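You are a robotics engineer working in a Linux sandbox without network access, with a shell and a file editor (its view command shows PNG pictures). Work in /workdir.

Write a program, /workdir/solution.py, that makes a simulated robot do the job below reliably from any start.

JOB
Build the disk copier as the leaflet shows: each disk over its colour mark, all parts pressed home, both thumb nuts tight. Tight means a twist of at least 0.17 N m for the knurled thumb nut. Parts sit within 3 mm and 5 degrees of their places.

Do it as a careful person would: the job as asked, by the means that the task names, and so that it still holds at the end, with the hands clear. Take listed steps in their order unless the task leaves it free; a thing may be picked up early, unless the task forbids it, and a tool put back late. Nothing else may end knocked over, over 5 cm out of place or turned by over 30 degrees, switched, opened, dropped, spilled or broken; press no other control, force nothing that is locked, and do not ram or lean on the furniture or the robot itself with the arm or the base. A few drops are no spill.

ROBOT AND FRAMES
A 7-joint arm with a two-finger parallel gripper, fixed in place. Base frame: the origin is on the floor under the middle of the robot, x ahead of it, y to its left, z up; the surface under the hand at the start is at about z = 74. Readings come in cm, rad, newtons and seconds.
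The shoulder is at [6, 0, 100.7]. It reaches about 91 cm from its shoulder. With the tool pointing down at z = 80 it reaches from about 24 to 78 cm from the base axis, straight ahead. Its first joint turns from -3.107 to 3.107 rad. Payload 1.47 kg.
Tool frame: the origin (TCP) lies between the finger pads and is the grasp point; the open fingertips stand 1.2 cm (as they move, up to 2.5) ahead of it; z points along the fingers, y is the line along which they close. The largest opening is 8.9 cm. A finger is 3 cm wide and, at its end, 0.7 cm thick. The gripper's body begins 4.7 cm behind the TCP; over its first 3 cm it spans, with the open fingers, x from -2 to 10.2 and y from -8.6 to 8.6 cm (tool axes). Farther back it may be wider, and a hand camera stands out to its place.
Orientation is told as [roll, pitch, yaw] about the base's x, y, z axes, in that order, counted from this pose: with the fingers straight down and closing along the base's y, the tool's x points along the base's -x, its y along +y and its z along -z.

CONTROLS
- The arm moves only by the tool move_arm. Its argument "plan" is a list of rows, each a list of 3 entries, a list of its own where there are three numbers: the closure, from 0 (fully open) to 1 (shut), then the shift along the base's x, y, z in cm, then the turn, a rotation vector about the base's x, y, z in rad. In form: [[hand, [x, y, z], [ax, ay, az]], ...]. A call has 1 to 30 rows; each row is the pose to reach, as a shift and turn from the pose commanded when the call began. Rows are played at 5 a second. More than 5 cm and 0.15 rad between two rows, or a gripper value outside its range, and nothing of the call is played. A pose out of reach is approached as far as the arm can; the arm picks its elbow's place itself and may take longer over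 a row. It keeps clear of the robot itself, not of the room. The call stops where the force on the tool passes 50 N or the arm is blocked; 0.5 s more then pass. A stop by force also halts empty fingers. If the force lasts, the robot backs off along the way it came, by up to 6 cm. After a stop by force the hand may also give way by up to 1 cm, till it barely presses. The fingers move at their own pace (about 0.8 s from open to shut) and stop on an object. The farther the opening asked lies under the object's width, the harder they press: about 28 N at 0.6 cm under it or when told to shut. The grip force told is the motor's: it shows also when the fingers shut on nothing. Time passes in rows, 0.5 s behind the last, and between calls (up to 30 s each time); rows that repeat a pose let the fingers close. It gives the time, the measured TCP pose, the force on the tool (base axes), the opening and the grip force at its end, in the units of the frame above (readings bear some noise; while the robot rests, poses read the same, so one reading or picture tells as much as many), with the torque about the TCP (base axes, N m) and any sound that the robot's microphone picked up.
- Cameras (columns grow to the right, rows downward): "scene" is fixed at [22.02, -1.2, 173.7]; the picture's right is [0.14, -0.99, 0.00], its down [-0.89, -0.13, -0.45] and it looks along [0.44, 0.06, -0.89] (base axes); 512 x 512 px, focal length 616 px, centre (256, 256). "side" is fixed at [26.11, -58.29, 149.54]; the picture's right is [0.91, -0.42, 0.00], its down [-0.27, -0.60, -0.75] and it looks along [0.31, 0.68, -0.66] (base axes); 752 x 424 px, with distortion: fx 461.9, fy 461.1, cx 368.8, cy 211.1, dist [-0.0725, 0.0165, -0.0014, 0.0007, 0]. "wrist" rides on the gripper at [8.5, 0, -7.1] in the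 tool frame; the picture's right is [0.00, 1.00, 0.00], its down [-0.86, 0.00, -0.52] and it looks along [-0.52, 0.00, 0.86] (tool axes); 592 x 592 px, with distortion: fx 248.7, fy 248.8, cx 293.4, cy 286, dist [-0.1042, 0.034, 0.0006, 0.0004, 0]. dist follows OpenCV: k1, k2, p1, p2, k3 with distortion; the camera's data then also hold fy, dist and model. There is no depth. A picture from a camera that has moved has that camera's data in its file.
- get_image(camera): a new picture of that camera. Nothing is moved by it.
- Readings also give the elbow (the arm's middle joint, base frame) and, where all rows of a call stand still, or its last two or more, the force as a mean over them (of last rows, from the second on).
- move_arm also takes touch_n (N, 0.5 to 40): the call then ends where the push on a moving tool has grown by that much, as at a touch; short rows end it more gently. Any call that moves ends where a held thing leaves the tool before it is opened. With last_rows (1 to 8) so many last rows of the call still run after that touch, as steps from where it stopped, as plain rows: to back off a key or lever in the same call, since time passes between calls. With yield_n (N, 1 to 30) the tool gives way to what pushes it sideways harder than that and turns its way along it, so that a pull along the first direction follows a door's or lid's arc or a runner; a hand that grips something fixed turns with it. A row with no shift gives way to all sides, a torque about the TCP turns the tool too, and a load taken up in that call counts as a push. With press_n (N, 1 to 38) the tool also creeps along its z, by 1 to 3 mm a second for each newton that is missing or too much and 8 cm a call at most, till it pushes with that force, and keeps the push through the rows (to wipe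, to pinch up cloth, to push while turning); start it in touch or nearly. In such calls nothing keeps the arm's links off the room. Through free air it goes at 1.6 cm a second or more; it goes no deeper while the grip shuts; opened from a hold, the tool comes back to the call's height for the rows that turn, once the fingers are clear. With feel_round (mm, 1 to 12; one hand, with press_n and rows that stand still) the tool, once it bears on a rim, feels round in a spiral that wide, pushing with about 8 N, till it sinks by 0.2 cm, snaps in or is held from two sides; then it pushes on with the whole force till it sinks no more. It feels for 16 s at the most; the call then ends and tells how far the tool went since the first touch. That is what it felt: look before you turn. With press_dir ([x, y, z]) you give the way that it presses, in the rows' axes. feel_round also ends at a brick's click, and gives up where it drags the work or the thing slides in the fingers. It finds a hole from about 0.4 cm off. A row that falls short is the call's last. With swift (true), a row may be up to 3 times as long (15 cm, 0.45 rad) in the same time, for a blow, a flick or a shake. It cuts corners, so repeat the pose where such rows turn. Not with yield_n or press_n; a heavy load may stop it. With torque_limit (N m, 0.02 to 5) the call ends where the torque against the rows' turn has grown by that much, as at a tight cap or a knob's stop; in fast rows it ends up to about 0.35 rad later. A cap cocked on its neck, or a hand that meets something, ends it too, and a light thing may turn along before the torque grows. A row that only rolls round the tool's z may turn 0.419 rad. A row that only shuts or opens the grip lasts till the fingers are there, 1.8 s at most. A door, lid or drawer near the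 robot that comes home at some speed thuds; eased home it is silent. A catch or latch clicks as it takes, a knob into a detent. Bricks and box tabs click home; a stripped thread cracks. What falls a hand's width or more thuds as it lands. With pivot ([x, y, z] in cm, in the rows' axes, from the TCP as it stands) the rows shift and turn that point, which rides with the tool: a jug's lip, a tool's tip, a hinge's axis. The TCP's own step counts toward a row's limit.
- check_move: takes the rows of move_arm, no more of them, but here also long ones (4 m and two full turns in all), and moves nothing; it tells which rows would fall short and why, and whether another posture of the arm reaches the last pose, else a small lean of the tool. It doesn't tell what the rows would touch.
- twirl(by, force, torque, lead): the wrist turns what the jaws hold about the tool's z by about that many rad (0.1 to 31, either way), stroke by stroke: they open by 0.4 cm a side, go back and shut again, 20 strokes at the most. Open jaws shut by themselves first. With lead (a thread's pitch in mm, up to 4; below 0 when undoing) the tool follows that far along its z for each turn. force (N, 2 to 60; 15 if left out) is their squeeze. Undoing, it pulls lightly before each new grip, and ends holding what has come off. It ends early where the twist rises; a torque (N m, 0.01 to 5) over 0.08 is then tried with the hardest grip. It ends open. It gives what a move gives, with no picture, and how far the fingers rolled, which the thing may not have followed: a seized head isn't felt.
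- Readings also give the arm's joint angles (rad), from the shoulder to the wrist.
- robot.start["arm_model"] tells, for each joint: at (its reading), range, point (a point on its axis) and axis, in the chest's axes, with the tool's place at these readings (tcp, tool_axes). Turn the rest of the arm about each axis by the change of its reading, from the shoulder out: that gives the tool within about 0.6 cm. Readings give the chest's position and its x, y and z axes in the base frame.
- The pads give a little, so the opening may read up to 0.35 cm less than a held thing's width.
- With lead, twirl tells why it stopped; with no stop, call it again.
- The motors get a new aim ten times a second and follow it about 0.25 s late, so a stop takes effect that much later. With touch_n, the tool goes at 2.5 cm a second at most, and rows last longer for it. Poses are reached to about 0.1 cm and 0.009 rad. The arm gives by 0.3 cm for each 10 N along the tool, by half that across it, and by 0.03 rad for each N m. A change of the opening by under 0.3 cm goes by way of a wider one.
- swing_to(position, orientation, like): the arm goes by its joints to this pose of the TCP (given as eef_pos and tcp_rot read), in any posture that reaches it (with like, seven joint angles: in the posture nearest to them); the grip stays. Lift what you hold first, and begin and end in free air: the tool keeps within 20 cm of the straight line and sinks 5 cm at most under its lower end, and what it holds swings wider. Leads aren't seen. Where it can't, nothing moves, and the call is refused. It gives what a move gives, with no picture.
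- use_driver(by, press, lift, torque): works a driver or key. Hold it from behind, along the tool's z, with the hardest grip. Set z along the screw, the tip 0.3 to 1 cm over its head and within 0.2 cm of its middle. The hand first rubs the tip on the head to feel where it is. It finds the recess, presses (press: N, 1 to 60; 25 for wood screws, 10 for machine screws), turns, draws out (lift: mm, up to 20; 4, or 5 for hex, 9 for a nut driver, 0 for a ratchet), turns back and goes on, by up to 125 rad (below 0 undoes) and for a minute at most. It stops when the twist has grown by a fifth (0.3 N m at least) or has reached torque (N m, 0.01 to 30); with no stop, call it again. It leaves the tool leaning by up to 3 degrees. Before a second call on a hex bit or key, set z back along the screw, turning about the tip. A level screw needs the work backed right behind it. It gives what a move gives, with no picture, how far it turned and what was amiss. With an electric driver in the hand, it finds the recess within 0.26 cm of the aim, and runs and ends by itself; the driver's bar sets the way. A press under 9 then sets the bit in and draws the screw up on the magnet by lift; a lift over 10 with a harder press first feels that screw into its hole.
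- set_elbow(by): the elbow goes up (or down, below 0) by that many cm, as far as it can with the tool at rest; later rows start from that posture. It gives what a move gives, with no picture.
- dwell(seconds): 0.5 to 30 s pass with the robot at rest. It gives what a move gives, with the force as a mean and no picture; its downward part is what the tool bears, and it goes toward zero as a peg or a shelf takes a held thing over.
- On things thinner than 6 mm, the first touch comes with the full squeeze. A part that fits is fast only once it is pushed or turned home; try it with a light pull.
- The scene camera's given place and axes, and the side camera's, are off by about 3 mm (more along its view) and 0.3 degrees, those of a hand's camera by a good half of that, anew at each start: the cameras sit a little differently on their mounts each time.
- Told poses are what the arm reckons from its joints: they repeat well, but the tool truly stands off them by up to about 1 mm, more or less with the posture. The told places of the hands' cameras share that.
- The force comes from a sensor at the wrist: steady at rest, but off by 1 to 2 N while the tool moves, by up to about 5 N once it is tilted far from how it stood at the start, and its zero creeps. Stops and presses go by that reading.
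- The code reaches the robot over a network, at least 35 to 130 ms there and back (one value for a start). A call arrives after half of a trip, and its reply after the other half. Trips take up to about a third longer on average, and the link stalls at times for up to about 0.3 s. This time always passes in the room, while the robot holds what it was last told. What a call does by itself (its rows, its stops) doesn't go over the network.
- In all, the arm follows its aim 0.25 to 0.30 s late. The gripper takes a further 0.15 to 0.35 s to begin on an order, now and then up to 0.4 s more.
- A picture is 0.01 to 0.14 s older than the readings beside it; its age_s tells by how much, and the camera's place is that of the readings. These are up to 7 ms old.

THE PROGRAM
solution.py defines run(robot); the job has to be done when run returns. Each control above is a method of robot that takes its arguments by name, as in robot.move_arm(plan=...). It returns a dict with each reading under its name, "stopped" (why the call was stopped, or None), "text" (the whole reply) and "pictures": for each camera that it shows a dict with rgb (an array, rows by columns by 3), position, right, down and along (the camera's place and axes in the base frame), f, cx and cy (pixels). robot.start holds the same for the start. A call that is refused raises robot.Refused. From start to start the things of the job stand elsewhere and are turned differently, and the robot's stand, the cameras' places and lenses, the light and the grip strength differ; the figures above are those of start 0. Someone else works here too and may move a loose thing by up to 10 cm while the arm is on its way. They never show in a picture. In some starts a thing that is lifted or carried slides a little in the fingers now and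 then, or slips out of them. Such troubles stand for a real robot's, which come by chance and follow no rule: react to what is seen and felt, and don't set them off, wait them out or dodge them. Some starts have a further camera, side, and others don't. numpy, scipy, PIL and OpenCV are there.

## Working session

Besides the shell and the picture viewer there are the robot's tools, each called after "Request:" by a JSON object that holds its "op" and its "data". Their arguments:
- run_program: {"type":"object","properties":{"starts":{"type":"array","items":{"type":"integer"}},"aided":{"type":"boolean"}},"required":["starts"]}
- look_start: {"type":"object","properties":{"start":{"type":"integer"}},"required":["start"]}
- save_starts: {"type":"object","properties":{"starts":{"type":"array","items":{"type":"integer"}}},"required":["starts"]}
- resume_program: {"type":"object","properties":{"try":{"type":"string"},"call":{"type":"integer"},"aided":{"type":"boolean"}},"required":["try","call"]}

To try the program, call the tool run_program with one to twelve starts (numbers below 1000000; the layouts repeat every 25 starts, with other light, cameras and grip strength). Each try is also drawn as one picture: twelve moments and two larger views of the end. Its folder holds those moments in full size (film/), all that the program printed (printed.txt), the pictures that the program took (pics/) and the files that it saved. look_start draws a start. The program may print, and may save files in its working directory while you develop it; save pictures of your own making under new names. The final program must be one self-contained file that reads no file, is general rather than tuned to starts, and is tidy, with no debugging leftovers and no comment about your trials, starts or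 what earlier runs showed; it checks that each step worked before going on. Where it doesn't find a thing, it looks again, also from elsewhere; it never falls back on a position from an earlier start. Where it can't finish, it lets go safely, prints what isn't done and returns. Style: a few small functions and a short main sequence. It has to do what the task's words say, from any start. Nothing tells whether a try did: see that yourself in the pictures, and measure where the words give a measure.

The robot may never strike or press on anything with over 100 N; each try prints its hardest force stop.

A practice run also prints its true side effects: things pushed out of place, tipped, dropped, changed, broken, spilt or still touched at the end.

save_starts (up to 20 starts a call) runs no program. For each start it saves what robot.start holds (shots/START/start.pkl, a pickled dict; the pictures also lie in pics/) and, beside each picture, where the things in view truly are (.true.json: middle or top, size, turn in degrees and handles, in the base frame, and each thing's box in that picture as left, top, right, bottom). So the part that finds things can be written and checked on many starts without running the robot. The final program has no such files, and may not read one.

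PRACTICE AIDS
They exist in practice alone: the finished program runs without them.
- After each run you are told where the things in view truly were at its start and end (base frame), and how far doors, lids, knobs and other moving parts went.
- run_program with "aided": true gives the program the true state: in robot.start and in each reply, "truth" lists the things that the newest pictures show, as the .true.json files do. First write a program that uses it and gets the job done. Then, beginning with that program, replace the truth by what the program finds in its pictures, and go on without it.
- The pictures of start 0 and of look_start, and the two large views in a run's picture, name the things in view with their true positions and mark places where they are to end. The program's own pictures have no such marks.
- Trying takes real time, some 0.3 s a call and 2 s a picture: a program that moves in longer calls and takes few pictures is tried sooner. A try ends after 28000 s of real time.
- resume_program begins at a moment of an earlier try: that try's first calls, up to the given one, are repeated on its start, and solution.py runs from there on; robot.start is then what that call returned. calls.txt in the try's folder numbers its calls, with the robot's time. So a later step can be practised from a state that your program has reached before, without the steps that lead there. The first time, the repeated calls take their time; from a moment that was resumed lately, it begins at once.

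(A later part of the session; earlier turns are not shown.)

```bash
cd /workdir && cat src/50_plan.py src/60_job.py; ls src; cat solution.py; cat dv.py tw.py dev.py ov.py tr.py
```

```text
# ---------------------------------------------------------------- planning

class Bench:
    """What is known of the things on the table."""

    def __init__(self, table):
        self.table, self.poses, self.fixtures = table, {}, []

    def solids(self, *without):
        things = [SHAPES[name].solid.at(pose) for name, pose in self.poses.items() if name not in without]
        return union([box(150, 150, (self.table - 5, self.table)), *self.fixtures, *things])

    def seat(self, name):
        return self.poses["base"] @ flat(*SEATS[name][:4])


def inside(points, solid):
    local = np.einsum("...oi,oij->...oj", points[..., None, :] - solid.poses[:, :3, 3], solid.poses[:, :3, :3])
    return (abs(local) <= solid.halves).all(-1).any(-1)


def pinches(solid, axis):
    """Ways to pinch a solid along an axis: its width, the tool's poses, the pads' areas and middles on it."""
    low, high = solid.corners().min(0), solid.corners().max(0)
    half, closing = (high - low) / 2, np.eye(3)[axis]
    pad = np.array([(u, 0, -v) for u in np.arange(-1.35, 1.5, 0.3) for v in np.arange(0.1, 4.0, 0.2)])
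    tips = []
    for angle in np.arange(48) * PI / 24:
        along = turn(angle * closing)[:3, :3] @ (X if axis == 2 else Z)
        side = np.cross(closing, along)
        deep, wide = abs(along) @ half, abs(side) @ half
        depths = [d for d in (0.6, 0.8, 1.0, 1.25, 1.5, 1.8, 2.2, 2.6, 3.1, 3.7, 4.4, 5.2) if d < 2 * deep + 0.3]
        offsets = [s * k for s in (0.2, 0.45, 0.75, 1.1, 1.5, 2, 2.6, 3.4) if s < wide + 0.4 for k in (-1, 1)]
        pose = frame((low + high) / 2 - deep * along, [side, closing, along])
        tips += [pose @ shift(offset, 0, depth) for offset in [0] + offsets for depth in depths]
    tips = np.array(tips)
    points = pad @ tips[:, :3, :3].swapaxes(1, 2) + tips[:, None, :3, 3]
    touching = inside(points, solid)
    areas = 0.06 * touching.sum(1)
    middles = (points * touching[..., None]).sum(1) / (touching.sum(1)[:, None] + 1e-9)
    tools = tips @ shift(0, 0, -fingertip(2 * half[axis]))
    keep = np.tile(np.flatnonzero(areas > 0.6), 2)
    flips = np.repeat(HALF_TURNS, len(keep) // 2, axis=0)
    return 2 * half[axis], tools[keep] @ flips, areas[keep], middles[keep]


def lean_cost(tools):
    lean = np.arccos(np.clip(-tools[..., 2, 2], -1, 1))
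    level = np.arcsin(np.clip(abs(tools[..., 2, 1]), 0, 1))
    return np.where((lean < 1.2) & (level < 0.9), lean + 2 * lean ** 2 + 3 * level, np.inf)


def tightness(linkage, tools, hand, rise, obstacles):
    """How cramped the arm is at each of the tool's poses and above them; inf where it cannot be there."""
    joints, margin = linkage.solve(tools)
    margin = np.minimum(margin, linkage.solve(shift(0, 0, rise) @ tools)[1])
    costs, able = np.full(len(tools), np.inf), margin > 0.04
    room = np.minimum(gap(tools[able, None] @ hand.poses, hand.halves, obstacles),
                      gap(linkage.link_poses(joints[able]), linkage.links.halves, obstacles) - 0.5)
    cramp = 5 * np.maximum(0.3 - margin[able], 0) + 8 * np.maximum(0.55 - room, 0) ** 2
    costs[able] = np.where(room > 0.08, cramp, np.inf)
    return costs


Plan = namedtuple("Plan", "cost tool width goal")      # tool: its pose in the part's frame


def plan_carry(linkage, bench, name, goals, rises):
    """The best grasp with which a part can be taken from where it is to one of the goals."""
    shape, now, obstacles = SHAPES[name], bench.poses[name], bench.solids(name)
    best = Plan(np.inf, None, 0, None)
    for solid, axis in shape.grips:
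        width, tools, areas, middles = pinches(solid, axis)
        hand, snug = hand_solid(width, width + 0.6), hand_solid(width + 0.1)
        lever = np.linalg.norm((middles - middle_of(shape))[:, :2], axis=1)
        hold = 3 / areas + lever ** 2 / areas + 0.5 * lever + 0.2 * abs(np.einsum(
            "ni,ni->n", middles - tools[:, :3, 3], tools[:, :3, 0]))
        pairs = (hold + lean_cost(now @ tools))[:, None] + lean_cost(goals @ tools[:, None])
        order, pick = np.argsort(pairs, axis=None), np.full(len(tools), np.nan)
        for batch in np.array_split(order, len(order) // 120 + 1):
            if pairs.flat[batch[0]] >= best.cost:
                break
            grasp, goal = np.divmod(batch, len(goals))
            new = np.unique(grasp[np.isnan(pick[grasp])])
            if len(new):
                fits = gap(tools[new, None] @ snug.poses, snug.halves, shape.solid) > 0
                pick[new] = np.where(fits, tightness(linkage, now @ tools[new], hand, rises[0], obstacles), np.inf)
            costs = pairs.flat[batch] + pick[grasp]
            open_ = costs < best.cost
            if open_.any():
                costs[open_] += tightness(linkage, goals[goal[open_]] @ tools[grasp[open_]], hand, rises[1], obstacles)
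                k = costs.argmin()
                if costs[k] < best.cost:
                    best = Plan(costs[k], tools[grasp[k]], width, goals[goal[k]])
    return best


def raised(linkage, pose, level):
    """The pose lifted to a level, and drawn in as far as it takes to reach it there."""
    inward = unit((linkage.points[0] - pose[:3, 3]) * (1, 1, 0))
    poses = np.array([shift(k * inward + max(level - pose[2, 3], 0) * Z) @ pose for k in range(0, 30, 2)])
    return poses[np.argmax(linkage.solve(poses)[1] > 0.02)]


def plan_way(linkage, start, end, carried, obstacles):
    """Poses that lead the tool, with the solid that it carries, clear of the obstacles to the end."""
    best, lowest = None, min(start[2, 3], end[2, 3])
    for level in lowest + np.arange(0, 45, 4):
        a, b = raised(linkage, start, level), raised(linkage, end, level)
        ends, margins = linkage.solve(np.array([a, b]))
        if margins.min() < -0.9:
            continue
        for count in range(1, 150):
            joints = np.linspace(*ends, count + 1)
            swing = linkage.tools(joints)
            if (np.linalg.norm(np.diff(swing[:, :3, 3], axis=0), axis=1).max() < 4.5
                    and np.linalg.norm(rotation_between(swing[:-1], swing[1:]), axis=1).max() < 0.14):
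                break
        up, down = line(start, a), line(b, end)
        sides = np.concatenate([up, down])
        room = min(gap(swing[:, None] @ carried.poses, carried.halves, obstacles, 3).min(),
                   gap(linkage.link_poses(joints), linkage.links.halves, obstacles, 3).min(),
                   3 + 20 * gap(sides[:, None] @ carried.poses, carried.halves, obstacles).min())
        if best is None or room > best[0]:
            best = room, np.concatenate([up, swing[1:-1], [b], down])
        if room > 2.9:
            break
    if best is None or best[0] < 0.5:
        raise Trouble("there is no clear way for the arm")
    return best[1]
# ---------------------------------------------------------------- the job

LENS = frame([8.5, 0, -7.05], [Y, [-0.856, 0, -0.517], [-0.517, 0, 0.856]])      # the camera in the tool frame


def viewpoint(target, distance, yaw, lean=0.0):
    """The tool's pose from which the hand's camera has a point in the middle of its picture."""
    return shift(target) @ turn(yaw * Z) @ DOWN @ turn(lean * Y) @ shift(-apply(LENS, distance * Z))


class Job:
    def __init__(self, robot):
        self.arm = Arm(robot)
        self.linkage = self.arm.linkage
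        self.bench = None
        self.held, self.grasp = None, None      # the part in the hand, and its pose in the tool frame

    def travel(self, pose):
        carried = hand_solid(self.arm.opening)
        if self.held:
            carried = union([carried, SHAPES[self.held].solid.at(self.grasp)])
        way = plan_way(self.linkage, self.arm.aim, pose, carried, self.bench.solids(self.held))
        stopped = self.arm.follow(way)
        if stopped:
            raise Trouble(f"the arm stopped on its way: {stopped}")
        self.arm.settle(self.linkage.solve(pose[None])[0][0])

    def reachable(self, poses, margin=0.1):
        poses = np.array(poses)
        hand = hand_solid(self.arm.opening)
        room = gap(poses[:, None] @ hand.poses, hand.halves, self.bench.solids(self.held), 2)
        return poses[(self.linkage.solve(poses)[1] > margin) & (room > 1.9)]

    def refit(self, name, views, doubt, searches=(1.0, 0.3)):
        return fit(SHAPES[name], self.bench.poses[name], views, self.bench.solids(name), doubt, searches=searches)

    def calibrate(self):
        """Finds how the hand's camera sits on its mount, from views of the base all round."""
        base, views, fits = self.bench.poses["base"], [], []
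        middle, outward = apply(base, 3 * Z), heading(base[:3, 3] - self.linkage.points[0])
        for yaw, distance, lean in ((0.6, 30, 0), (1.8, 27, -0.35), (3.1, 29, 0), (4.3, 36, 0), (5.5, 27, -0.35)):
            for pose in self.reachable([viewpoint(middle, distance, outward + yaw, lean)]):
                self.travel(pose)
                view = self.arm.look()
                match = self.refit("base", [view], loose(0.5, 0.03, 0.3, 0.01))
                if match.share > 0.4:
                    views.append(view)
                    fits.append(match.pose)
        if len(views) < 3:
            raise Trouble("the base does not show clearly")
        self.arm.mount, self.bench.poses["base"] = solve_mount(views, fits, base)


def solve_mount(views, fits, base):
    """The camera's offset and the one pose of the base that agree best with its poses in the views."""
    points = np.array(list(itertools.product((-11, -4, 4, 11), (-4.5, 4.5), (0, 3))) + [(-12, 0, 13), (12, 0, 13)])
    seen = [view.project(apply(pose, points)) for view, pose in zip(views, fits)]

    def poses(x):
        return shift(x[:3]) @ turn(x[3:6]), base @ flat(x[6], x[7], 0, x[8])

    def errors(x):
        mount, pose = poses(x)
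        misses = [view.correct(mount).project(apply(pose, points)) - pixels for view, pixels in zip(views, seen)]
        return np.r_[np.ravel(misses), x[:3] / 0.2, x[3:6] / 0.004]

    return poses(optimize.least_squares(errors, np.zeros(9), loss="soft_l1", f_scale=0.5).x)
10_geometry.py
20_parts.py
30_vision.py
40_arm.py
50_plan.py
60_job.py
import sys; sys.path.insert(0,'/workdir')
from tw import *
from dv import Log
from ov import show
import pickle,traceback,time
from tr import truth
import os
def run(robot):
    R=Log(robot); say=R.say
    try: main(R,say)
    except Exception: say(traceback.format_exc())
def main(R,say):
    i=int(os.getcwd().split('start')[-1])%25; cwd=os.getcwd(); os.chdir('/workdir'); T=truth(i); os.chdir(cwd)
    j=Job(R); a=j.arm; b=j.bench=bench_from(T)
    a.settle(j.linkage.solve(a.aim[None])[0][0])
    j.calibrate(); say('mount',show(a.mount),'base',show(b.poses['base']))
    for n in list(SEATS)[:11]:
        shape=SHAPES[n]; seat=b.seat(n); early=1.3 if 'disk' in n else 0; depth=SEATS[n][4]-SEATS[n][2]
        p=plan_carry(j.linkage,b,n,np.array([shift(0,0,early)@seat@k for k in shape.alike]),(4,depth+2-early))
        alike=inverse(shift(0,0,early)@seat)@p.goal
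        say('=====',n,'w',p.width,'tool',show(p.tool))
        a.open(p.width+1.0)
        top=shape.solid.at(b.poses[n]).corners()[:,2].max()
        at=b.poses[n]@p.tool; up=top+3-(at[2,3]-2.6)
        j.travel(shift(0,0,up)@at); v1=a.look()
        m=j.refit(n,[v1],loose(.3,.04,.03,.005)); say('look1',show(m.pose),m.share,'from',show(b.poses[n])); b.poses[n]=m.pose
        at=b.poses[n]@p.tool; a.move(shift(0,0,up-2.6)@at); v2=a.look()
        m=j.refit(n,[v1,v2],loose(.1,.02,.03,.005)); say('look2',show(m.pose),m.share); b.poses[n]=m.pose
        at=b.poses[n]@p.tool; a.move(at,1.0,touch_n=6); a.open(0)
        g=inverse(a.pose)@b.poses[n]; g=shift(0,-apply(g,middle_of(shape))[1] if 'wall' not in n else 0,0)@g
        j.held,j.grasp=n,g; a.rise(2,1.0); a.rise(2)
        def inhand(v):
            ways=np.array([np.r_[.15*a.pose[:3,0],0,0,0],np.r_[.15*a.pose[:3,2],0,0,0],np.r_[0,0,0,.03*a.pose[:3,1]],np.r_[.03*a.pose[:3,1],0,0,0]])
            m=fit(shape,a.pose@j.grasp,[v],b.solids(n),ways,centre=apply(a.pose,[0,0,1.5]))
            say('inhand',show(inverse(j.grasp)@inverse(a.pose)@m.pose),round(m.share,2),m.count)
        inhand(a.look())
        def target(h): return shift(0,0,h)@b.seat(n)@alike@inverse(j.grasp)
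        j.travel(target(depth+3)); v1=a.look(); inhand(v1); b.poses[n]=a.pose@j.grasp
        m=j.refit('base',[v1],loose(.15,.01)); say('base1',show(m.pose),m.share); b.poses['base']=m.pose
        a.move(target(depth+.5)); v2=a.look(); inhand(v2); b.poses[n]=a.pose@j.grasp
        m=j.refit('base',[v2],loose(.1,.005)); say('base2',show(m.pose),m.share); b.poses['base']=m.pose
        def where(): return show(inverse(b.seat(n)@alike)@a.pose@j.grasp)
        a.move(target(depth+.3)); say('above',where())
        for f in (3,8,15,25):
            s=a.move(target(early if early else -1.2),.15 if depth<3 else .4,touch_n=f); say('touch',f,where())
            if not s: break
        inhand(a.look())
        a.open(p.width+.6); j.held=None; b.poses[n]=b.seat(n)@alike
        a.rise(up,2); v=a.look()
        m=j.refit(n,[v],loose(.05,.01,.3,.01)); say('seated',show(inverse(b.poses[n])@m.pose),m.share)
        if early:
            a.open(0); top=b.seat(n)@shift(0,-1.75,11.5+2.45)@turn(PI/2*Z)@DOWN
            top=j.reachable([shift(0,0,3)@top,shift(0,0,3)@top@turn(PI*Z)])[0]; j.travel(top)
            for f in (3,8,15,25): a.move(shift(0,0,-4)@top,.2,touch_n=f); say('press',f,round(a.pose[2,3]-top[2,3]+3,2))
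            a.rise(4)
    a.rise(5); a.look()
"""dev: logging robot proxy"""
import sys,time,numpy as np
STD=('time_s','eef_pos','tcp_rot','contact_force','ft_torque','opening','grasp_force','joint angles','elbow','chest position','chest axes','mean force')
class Log:
    def __init__(s,robot):
        s.r=robot; s.start=robot.start; s.Refused=robot.Refused; s.n=0; s.f=open('log.txt','w'); s.truth=robot.start.get('truth')
    def say(s,*a): print(*a,file=s.f,flush=True)
    def __getattr__(s,name):
        def call(**kw):
            r=getattr(s.r,name)(**kw); s.n+=1
            if r.get('truth'): s.truth=r['truth']
            if name=='get_image': s.say(f'  #{s.n} pic',kw['camera']); return r
            extra=[l for l in r['text'].split('\n') if l.strip() and l.split(':')[0] not in STD and not l.startswith('joints allow')]
            k={a:b for a,b in kw.items() if a not in('plan','position','orientation','like')}
            if 'plan' in kw: k['n']=len(kw['plan']); k['d']=np.round(kw['plan'][-1][1],2).tolist()
            s.say(f'  #{s.n}',name,k,'t',r.get('time_s'),r.get('eef_pos'),'F',r.get('contact_force'),'o',r.get('opening'),r.get('grasp_force'),*extra)
            return r
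        return call
"""bench from truth"""
from copier import *
D=np.radians
def bench_from(things):
    b=Bench(74.0); P=b.poses; by={}
    for t in things: by.setdefault(t['name'],[]).append(t)
    def up(t): return flat(*t['centre'][:2],t['foot_top_z'][0],D(t['yaw']))
    P['base']=up(by['disk copier base'][0]); P['top bar']=up(by['top bar'][0])
    w=[up(t) for t in by['ribbed guide wall']]; w.sort(key=lambda T:-(T[:3,1]@T[:3,3]))
    P['rack']=w[0]@shift(0,0.2,0)@inverse(SLOTS['back wall'][1])
    m=[up(t) for t in by['copier memory module']]; m.sort(key=lambda T:(T[:3,0]@T[:3,3]))
    P['tray']=m[0]@inverse(SLOTS['inner memory'][1])
    for n,(h,s) in SLOTS.items(): P[n]=P[h]@s
    for c,s in zip('orange white green red blue yellow'.split(),DISK_SLOTS): P[c+' disk']=P['rack']@s
    for n,k in (('fan','square case fan'),('heat sink','gold heat sink'),('power module','black power module')):
        if k not in by: continue
        t=by[k][0]; P[n]=up(t)
        if t['tilt']>20:
            h=t['foot_top_z'][1]-t['foot_top_z'][0]
            P[n]=flat(*t['centre'],D(t['yaw']))@turn(PI/2*(X if abs(h-3)<.15 else Y))@shift(-middle_of(SHAPES[n]))
    bar=P['top bar']; yaw=heading(P['rack'][:3,0])
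    b.fixtures=[box((x-.6,x+.6),3,(-1.2,0)).at(bar) for x in (-7.75,7.75)]
    b.fixtures.append(box(80,(0,1),(0,30)).at(flat(*bar[:2,3],74,yaw)@shift(0,8.5,0)@turn(-.51*X)))
    return b
"""dev helpers: pictures, projection, triangulation"""
import numpy as np, cv2, json, glob
from scipy.spatial.transform import Rotation as Rot
from scipy.optimize import least_squares
np.set_printoptions(precision=3,suppress=True,linewidth=160)
def loadpic(path):
    d=json.load(open(path[:-4]+'.json'))
    d={k:(np.array(v,float) if isinstance(v,list) else v) for k,v in d.items()}
    d['rgb']=cv2.imread(path)[:,:,::-1].copy(); d['path']=path
    return d
def axes(p):
    u,_,vt=np.linalg.svd(np.array([p['right'],p['down'],p['along']])); return u@vt
def KD(p): return np.array([[p['f'],0,p['cx']],[0,p.get('fy',p['f']),p['cy']],[0,0,1]]),np.array(p.get('dist',np.zeros(5)),float)
def proj(p,X):
    c=(np.asarray(X,float)-p['position'])@axes(p).T
    x,y=c[...,0]/c[...,2],c[...,1]/c[...,2]; K,(k1,k2,p1,p2,k3)=KD(p); r=x*x+y*y
    g=1+r*(k1+r*(k2+r*k3))
    return np.stack([K[0,0]*(x*g+2*p1*x*y+p2*(r+2*x*x))+K[0,2],K[1,1]*(y*g+p1*(r+2*y*y)+2*p2*x*y)+K[1,2]],-1)
def ray(p,uv):
    K,D=KD(p)
    n=cv2.undistortPointsIter(np.asarray(uv,float).reshape(-1,1,2),K,D,None,None,(3,50,1e-9)).reshape(-1,2)
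    d=np.c_[n,np.ones(len(n))]@axes(p); return d/np.linalg.norm(d,axis=1)[:,None]
def onz(p,uv,z):
    d=ray(p,uv); return p['position']+d*((z-p['position'][2])/d[:,2])[:,None]
def tri(ps,uvs):
    A=np.zeros((3,3));b=np.zeros(3)
    for p,uv in zip(ps,uvs):
        d=ray(p,uv)[0];M=np.eye(3)-np.outer(d,d);A+=M;b+=M@p['position']
    return np.linalg.solve(A,b)
def rect(p,o,ex,ey,xr,yr,s):
    """plane picture; x right, y up; s px per cm"""
    xs=np.arange(xr[0],xr[1],1/s); ys=np.arange(yr[1],yr[0],-1/s)
    X=np.asarray(o,float)+xs[None,:,None]*np.asarray(ex,float)+ys[:,None,None]*np.asarray(ey,float)
    uv=proj(p,X).astype(np.float32)
    return cv2.remap(p['rgb'],uv[...,0],uv[...,1],cv2.INTER_CUBIC)
def ticks(im,xr,yr,s,step=1):
    im=np.ascontiguousarray(im)
    for x in np.arange(np.ceil(xr[0]/step)*step,xr[1],step):
        u=int(round((x-xr[0])*s)); cv2.putText(im,f'{x:g}',(u+2,12),0,0.4,(255,0,255),1)
        for y in np.arange(np.ceil(yr[0]/step)*step,yr[1],step):
            v=int(round((yr[1]-y)*s)); cv2.drawMarker(im,(u,v),(255,0,255),0,5,1)
    for y in np.arange(np.ceil(yr[0]/step)*step,yr[1],step):
        cv2.putText(im,f'{y:g}',(2,int(round((yr[1]-y)*s))-2),0,0.4,(255,0,255),1)
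    return im
def save(name,im): cv2.imwrite('/workdir/v/'+name+'.png',np.ascontiguousarray(im[:,:,::-1]))
def grid(ims,n):
    h=max(i.shape[0] for i in ims);w=max(i.shape[1] for i in ims)
    ims=[np.pad(i,((0,h-i.shape[0]),(0,w-i.shape[1]),(0,0))) for i in ims]
    ims+=[np.zeros_like(ims[0])]*(-len(ims)%n)
    return np.vstack([np.hstack(ims[i:i+n]) for i in range(0,len(ims),n)])
def pics(run,cam='wrist'): return [loadpic(f) for f in sorted(glob.glob(f'/workdir/runs/{run}*/pics/*_{cam}.png'))]
def logpics(run):
    """call number in log.txt -> picture path"""
    d=glob.glob(f'/workdir/runs/{run}*')[0]
    ns=[int(l.split()[0][1:]) for l in open(d+'/log.txt') if ' pic ' in l and l.startswith('  #')]
    fs=sorted((f for f in glob.glob(d+'/pics/*.png') if not f.split('/')[-1].startswith('000')),key=lambda f:int(f.split('/')[-1].split('_')[0]))
    return dict(zip(ns,fs))
def sheet(run,ns,n=3,crop=(120,470,120,470),k=1.7,name='a'):
    L=logpics(run); out=[]
    for i in ns:
        im=cv2.resize(loadpic(L[i])['rgb'][crop[0]:crop[1],crop[2]:crop[3]],None,fx=k,fy=k,interpolation=cv2.INTER_CUBIC)
        cv2.putText(im,str(i),(4,18),0,.6,(255,255,0),2); out.append(im)
    save(name,grid(out,n))
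from copier import *
import dev
def overlay(v,shape,pose,others=None,n=420,pad=1.25):
    p,t=edge_points(shape.edges,.25); p=apply(pose,p); s=shape.solid.at(pose)
    ok=v.shows(p,s if others is None else union([s,others]))
    u=v.project(p); w=u[v.frames(p)] if v.frames(p).any() else u; c=(w.min(0)+w.max(0))/2; r=min(300,max(np.ptp(w,axis=0).max()/2*pad,12)); k=n/2/r
    im=cv2.warpAffine(v.rgb.astype(np.uint8),np.array([[k,0,n/2-k*c[0]],[0,k,n/2-k*c[1]]]),(n,n),flags=cv2.INTER_CUBIC)
    for a in ((u[ok]-c)*k+n/2).round().astype(int): cv2.circle(im,tuple(a.tolist()),1,(255,0,60),-1)
    return im
def show(T): return np.r_[T[:3,3],np.degrees(Rotation.from_matrix(T[:3,:3]).as_euler('xyz'))].round(2).tolist()
import json,glob,sys,pickle
def truth(i):
    d={}
    for c in ('scene','wrist','side'):
        try: t=json.load(open(f'shots/{i}/pics/000_{c}.true.json'))
        except: continue
        for th in t['things']:
            d[(th['name'],tuple(th['centre']))]=th
    return list(d.values())
if __name__=='__main__':
    names={}
    for i in range(25):
        for th in truth(i):
            names.setdefault(th['name'],[]).append((i,th))
    for n,l in names.items():
        print(n, l[0][1]['size'], set(k for _,t in l for k in t))
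        if len(sys.argv)>1 and any(a in n for a in sys.argv[1:]):
            for i,t in l: print('  ',i,t['centre'],t['size'],t['yaw'],t['tilt'],t['foot_top_z'])
```

View /workdir/start0/pics/000_side.png

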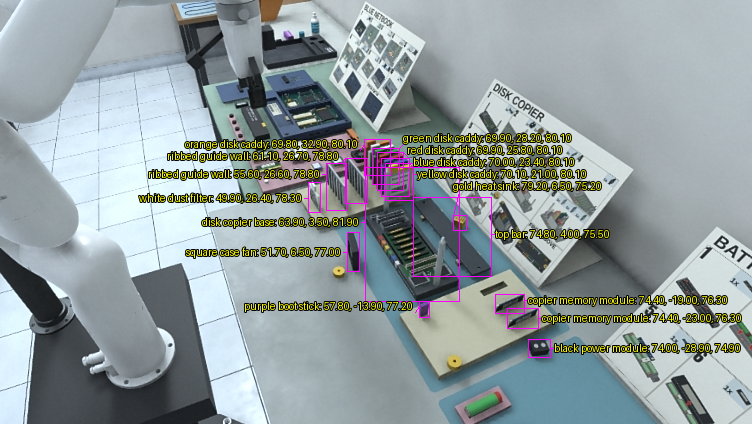

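```bash
cd /workdir && ls runs v; sed -n 1,75p runs/008*/log.txt | cut -c1-230; python tr.py
```

```text
runs:
003_start2
004_start0
005_start0
006_start0
007_start0
008_start7

v:
a.png
b.png
c.png
d.png
  #1 move_arm {'n': 20, 'd': [5.91, -16.12, -3.3]} t 4.7 [51.96, 10.83, 99.52] F [-0.2, 0.1, -0.2] o 8.9 0.1
  #2 move_arm {'n': 20, 'd': [-0.72, -17.61, -3.43]} t 9.3 [51.28, -6.75, 96.14] F [-0.2, 0.1, 0.0] o 8.9 0.0
  #3 move_arm {'n': 4, 'd': [-0.71, -2.52, -0.51]} t 10.7 [50.61, -9.25, 95.6] F [0.0, 0.0, 0.0] o 8.9 0.0
  #4 swing_to {} t 11.9 [50.61, -9.22, 95.6] F [0.1, 0.2, 0.1] o 8.9 0.1
  #5 pic wrist
  #6 move_arm {'n': 12, 'd': [7.39, -7.32, -5.41]} t 15.3 [57.94, -16.59, 90.21] F [-0.4, -0.4, 0.0] o 8.9 0.1
  #7 swing_to {} t 16.4 [57.97, -16.54, 90.23] F [-0.6, -0.1, 0.2] o 8.9 0.1
  #8 pic wrist
  #9 move_arm {'n': 13, 'd': [5.23, 9.54, 4.56]} t 20.6 [63.25, -7.08, 94.83] F [0.1, 0.1, -0.2] o 8.9 0.0
  #10 swing_to {} t 22.4 [63.25, -7.09, 94.82] F [0.0, -0.1, -0.3] o 8.9 0.0
  #11 pic wrist
  #12 move_arm {'n': 11, 'd': [-1.3, 9.75, 5.99]} t 25.5 [61.86, 2.71, 100.76] F [-0.2, 0.0, 0.0] o 8.9 0.1
  #13 swing_to {} t 26.5 [61.89, 2.76, 100.79] F [-0.2, -0.2, 0.2] o 8.9 0.0
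  #14 pic wrist
mount [-0.25, 0.16, -0.43, 0.06, -0.05, 0.03] base [56.83, -5.9, 74.0, 0.0, 0.0, -89.9]
===== power module w 2.2 tool [0.0, -0.17, 3.74, 180.0, 7.5, -90.0]
  #15 move_arm {'n': 1, 'd': [0.0, 0.0, 0.0]} t 29.8 [61.89, 2.76, 100.78] F [0.2, 0.0, 0.2] o 3.23 0.1
  #16 move_arm {'n': 20, 'd': [-10.27, -9.92, -12.84]} t 34.5 [51.59, -7.19, 87.94] F [-0.4, 0.0, -0.1] o 3.23 0.0
  #17 move_arm {'n': 5, 'd': [-3.31, -1.65, -6.52]} t 36.2 [48.33, -8.87, 81.34] F [0.1, 0.0, 0.3] o 3.23 0.0
  #18 swing_to {} t 37.4 [48.34, -8.84, 81.37] F [-0.1, 0.2, -0.1] o 3.23 0.0
  #19 pic wrist
look1 [48.42, -8.69, 73.99, 0.01, 0.0, -25.93] 0.6339697743873216 from [48.4, -8.7, 74.0, 0.0, 0.0, -26.0]
  #20 move_arm {'n': 1, 'd': [0.02, 0.01, -2.61]} t 38.4 [48.33, -8.89, 78.78] F [-0.1, -0.1, -0.2] o 3.23 0.2
  #21 pic wrist
look2 [48.41, -8.7, 73.98, 0.01, 0.0, -25.95] 0.6155883217699695
  #22 move_arm {'touch_n': 6, 'n': 2, 'd': [-0.01, -0.01, -1.08]} t 39.6 [48.37, -8.86, 77.72] F [0.0, -0.4, 0.2] o 3.23 0.0
  #23 move_arm {'n': 1, 'd': [0.0, 0.0, 0.0]} t 40.8 [48.33, -8.84, 77.67] F [-0.3, 0.1, 0.0] o 2.21 27.9
  #24 move_arm {'n': 3, 'd': [0.0, 0.0, 2.0]} t 42.0 [48.37, -8.86, 79.7] F [0.0, 0.1, -0.2] o 2.21 28.1
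  #25 move_arm {'n': 1, 'd': [0.0, 0.0, 2.0]} t 42.8 [48.3, -8.86, 81.73] F [-0.2, 0.2, -0.2] o 2.21 28.2
  #26 pic wrist
inhand [0.01, 0.1, -0.07, 0.2, -0.0, -0.0] 0.52 115
  #27 move_arm {'n': 17, 'd': [5.55, -6.86, 1.93]} t 47.0 [53.88, -15.74, 83.63] F [0.1, -0.2, -0.3] o 2.21 27.7
  #28 pic wrist
inhand [-0.02, -0.08, -0.12, -0.42, 0.0, 0.0] 0.44 101
base1 [56.71, -5.96, 73.98, -0.01, -0.0, -90.19] 0.6091173759693757
  #29 move_arm {'n': 1, 'd': [-0.16, -0.05, -2.51]} t 48.2 [53.7, -15.75, 81.14] F [0.2, -0.3, -0.5] o 2.21 27.7
  #30 pic wrist
inhand [-0.02, 0.01, -0.06, -0.17, 0.0, 0.0] 0.56 100
base2 [56.85, -5.95, 73.98, -0.0, 0.0, -90.11] 0.6265420091376611
  #31 move_arm {'n': 1, 'd': [0.15, 0.01, -0.2]} t 49.3 [53.87, -15.75, 80.85] F [0.0, -0.1, -0.5] o 2.21 28.0
above [0.0, 0.01, 0.73, 0.18, -0.11, -0.14]
  #32 move_arm {'touch_n': 3, 'n': 14, 'd': [0.0, 0.0, -2.0]} t 51.0 [53.82, -15.78, 80.38] F [-1.0, -0.1, -1.0] o 2.21 27.4 heard: snap stopped in row 6: the force on the tool changed by as much as was asked; the commanded pose n
touch 3 [0.03, -0.05, 0.26, -0.05, -0.11, -0.14]
  #33 move_arm {'touch_n': 8, 'n': 10, 'd': [0.0, 0.0, -1.46]} t 52.6 [53.82, -15.77, 80.38] F [-0.4, 0.1, -0.2] o 2.21 27.8 stopped in row 5: the force on the tool changed by as much as was asked; the commanded pose now lies on t
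touch 8 [0.02, -0.05, 0.26, -0.05, -0.11, -0.14]
  #34 move_arm {'touch_n': 15, 'n': 10, 'd': [0.0, 0.0, -1.46]} t 54.4 [53.82, -15.77, 80.38] F [0.3, 0.1, 0.0] o 2.21 27.7 stopped in row 6: the force on the tool changed by as much as was asked; the commanded pose now lies on th
touch 15 [0.03, -0.05, 0.26, 0.07, -0.23, -0.16]
  #35 move_arm {'touch_n': 25, 'n': 10, 'd': [0.0, 0.0, -1.46]} t 57.0 [53.82, -15.77, 80.36] F [-0.5, 0.2, -0.2] o 2.21 27.6 stopped in row 10: the force on the tool changed by as much as was asked; the commanded pose now lies on
touch 25 [0.03, -0.03, 0.24, 0.3, -0.23, -0.16]
  #36 pic wrist
inhand [0.0, 0.03, -0.04, -0.73, 0.0, 0.0] 0.56 101
  #37 move_arm {'n': 1, 'd': [0.0, 0.0, 0.0]} t 58.3 [53.82, -15.78, 80.36] F [-0.1, 0.1, -0.2] o 2.82 0.0
  #38 move_arm {'n': 2, 'd': [0.0, 0.0, 3.66]} t 59.3 [53.82, -15.77, 84.02] F [-0.1, 0.1, -0.2] o 2.82 0.1
  #39 pic wrist
seated [0.02, 0.01, 0.25, -0.03, 0.05, 0.03] 0.6605679084470273
===== heat sink w 2.4 tool [0.0, -1.12, 3.77, -180.0, -7.5, 90.0]
  #40 move_arm {'n': 1, 'd': [0.0, 0.0, 0.0]} t 62.4 [53.85, -15.77, 84.03] F [-0.2, 0.1, -0.5] o 3.39 0.1
  #41 move_arm {'n': 20, 'd': [7.03, 6.54, 13.75]} t 67.1 [60.92, -9.21, 97.77] F [0.3, -0.1, -0.3] o 3.39 0.1
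  #42 move_arm {'n': 11, 'd': [2.68, 3.46, -16.17]} t 69.9 [63.58, -5.76, 81.69] F [0.0, -0.2, 0.3] o 3.39 0.0
  #43 swing_to {} t 70.9 [63.54, -5.75, 81.58] F [0.0, 0.3, -0.4] o 3.39 0.0
  #44 pic wrist
look1 [64.75, -5.78, 74.0, -0.02, 0.01, -92.63] 0.7377377740734334 from [64.7, -5.8, 74.0, 0.0, 0.0, -92.0]
  #45 move_arm {'n': 1, 'd': [0.05, 0.03, -2.6]} t 72.2 [63.62, -5.76, 78.95] F [0.0, 0.2, -0.4] o 3.39 0.0
  #46 pic wrist
look2 [64.76, -5.8, 74.0, -0.06, 0.01, -92.67] 0.7025764778273713
  #47 move_arm {'touch_n': 6, 'n': 2, 'd': [0.01, -0.02, -1.23]} t 73.5 [63.63, -5.76, 77.77] F [0.1, 0.2, -0.1] o 3.39 0.0
  #48 move_arm {'n': 1, 'd': [0.0, 0.0, 0.0]} t 74.9 [63.62, -5.76, 77.76] F [-0.2, -0.1, 0.0] o 2.4 28.1
  #49 move_arm {'n': 3, 'd': [0.0, 0.0, 2.0]} t 76.0 [63.66, -5.78, 79.77] F [-0.1, 0.2, -0.5] o 2.4 27.9
  #50 move_arm {'n': 1, 'd': [0.0, 0.0, 2.0]} t 77.0 [63.61, -5.74, 81.75] F [0.0, 0.3, -0.5] o 2.4 27.6
  #51 pic wrist
inhand [-0.02, -0.07, -0.01, -1.19, -0.0, -0.01] 0.64 154
  #52 move_arm {'n': 19, 'd': [-4.0, -8.86, 1.92]} t 81.7 [59.71, -14.63, 83.69] F [0.0, 0.2, -0.1] o 2.4 27.5
  #53 swing_to {} t 82.9 [59.65, -14.63, 83.75] F [0.2, 0.0, -0.4] o 2.4 27.9
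  #54 pic wrist
inhand [0.01, -0.08, -0.06, -0.58, -0.0, -0.0] 0.71 172
disk copier base [26.0, 10.0, 15.9] {'size', 'foot_top_z', 'box', 'centre', 'name', 'tilt', 'yaw'}
ribbed guide wall [10.4, 0.8, 8.8] {'size', 'foot_top_z', 'box', 'centre', 'name', 'tilt', 'yaw'}
square case fan [1.5, 6.0, 6.0] {'size', 'foot_top_z', 'box', 'centre', 'name', 'tilt', 'yaw'}
white dust filter [0.5, 6.2, 7.8] {'size', 'foot_top_z', 'box', 'centre', 'name', 'tilt', 'yaw'}
top bar [26.2, 4.8, 0.6] {'size', 'foot_top_z', 'box', 'centre', 'name', 'tilt', 'yaw'}
copier memory module [0.3, 6.8, 3.0] {'size', 'foot_top_z', 'box', 'centre', 'name', 'tilt', 'yaw'}
gold heat sink [2.4, 2.4, 2.0] {'size', 'foot_top_z', 'box', 'centre', 'name', 'tilt', 'yaw'}
black power module [2.2, 3.0, 1.8] {'size', 'foot_top_z', 'box', 'centre', 'name', 'tilt', 'yaw'}
purple boot stick [0.8, 1.7, 4.5] {'size', 'foot_top_z', 'box', 'centre', 'name', 'tilt', 'yaw'}
red disk caddy [1.0, 7.0, 11.5] {'size', 'foot_top_z', 'box', 'centre', 'name', 'tilt', 'yaw'}
orange disk caddy [1.0, 7.0, 11.5] {'size', 'foot_top_z', 'box', 'centre', 'name', 'tilt', 'yaw'}
yellow disk caddy [1.0, 7.0, 11.5] {'size', 'foot_top_z', 'box', 'centre', 'name', 'tilt', 'yaw'}
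green disk caddy [1.0, 7.0, 11.5] {'size', 'foot_top_z', 'box', 'centre', 'name', 'tilt', 'yaw'}
blue disk caddy [1.0, 7.0, 11.5] {'size', 'foot_top_z', 'box', 'centre', 'name', 'tilt', 'yaw'}
```

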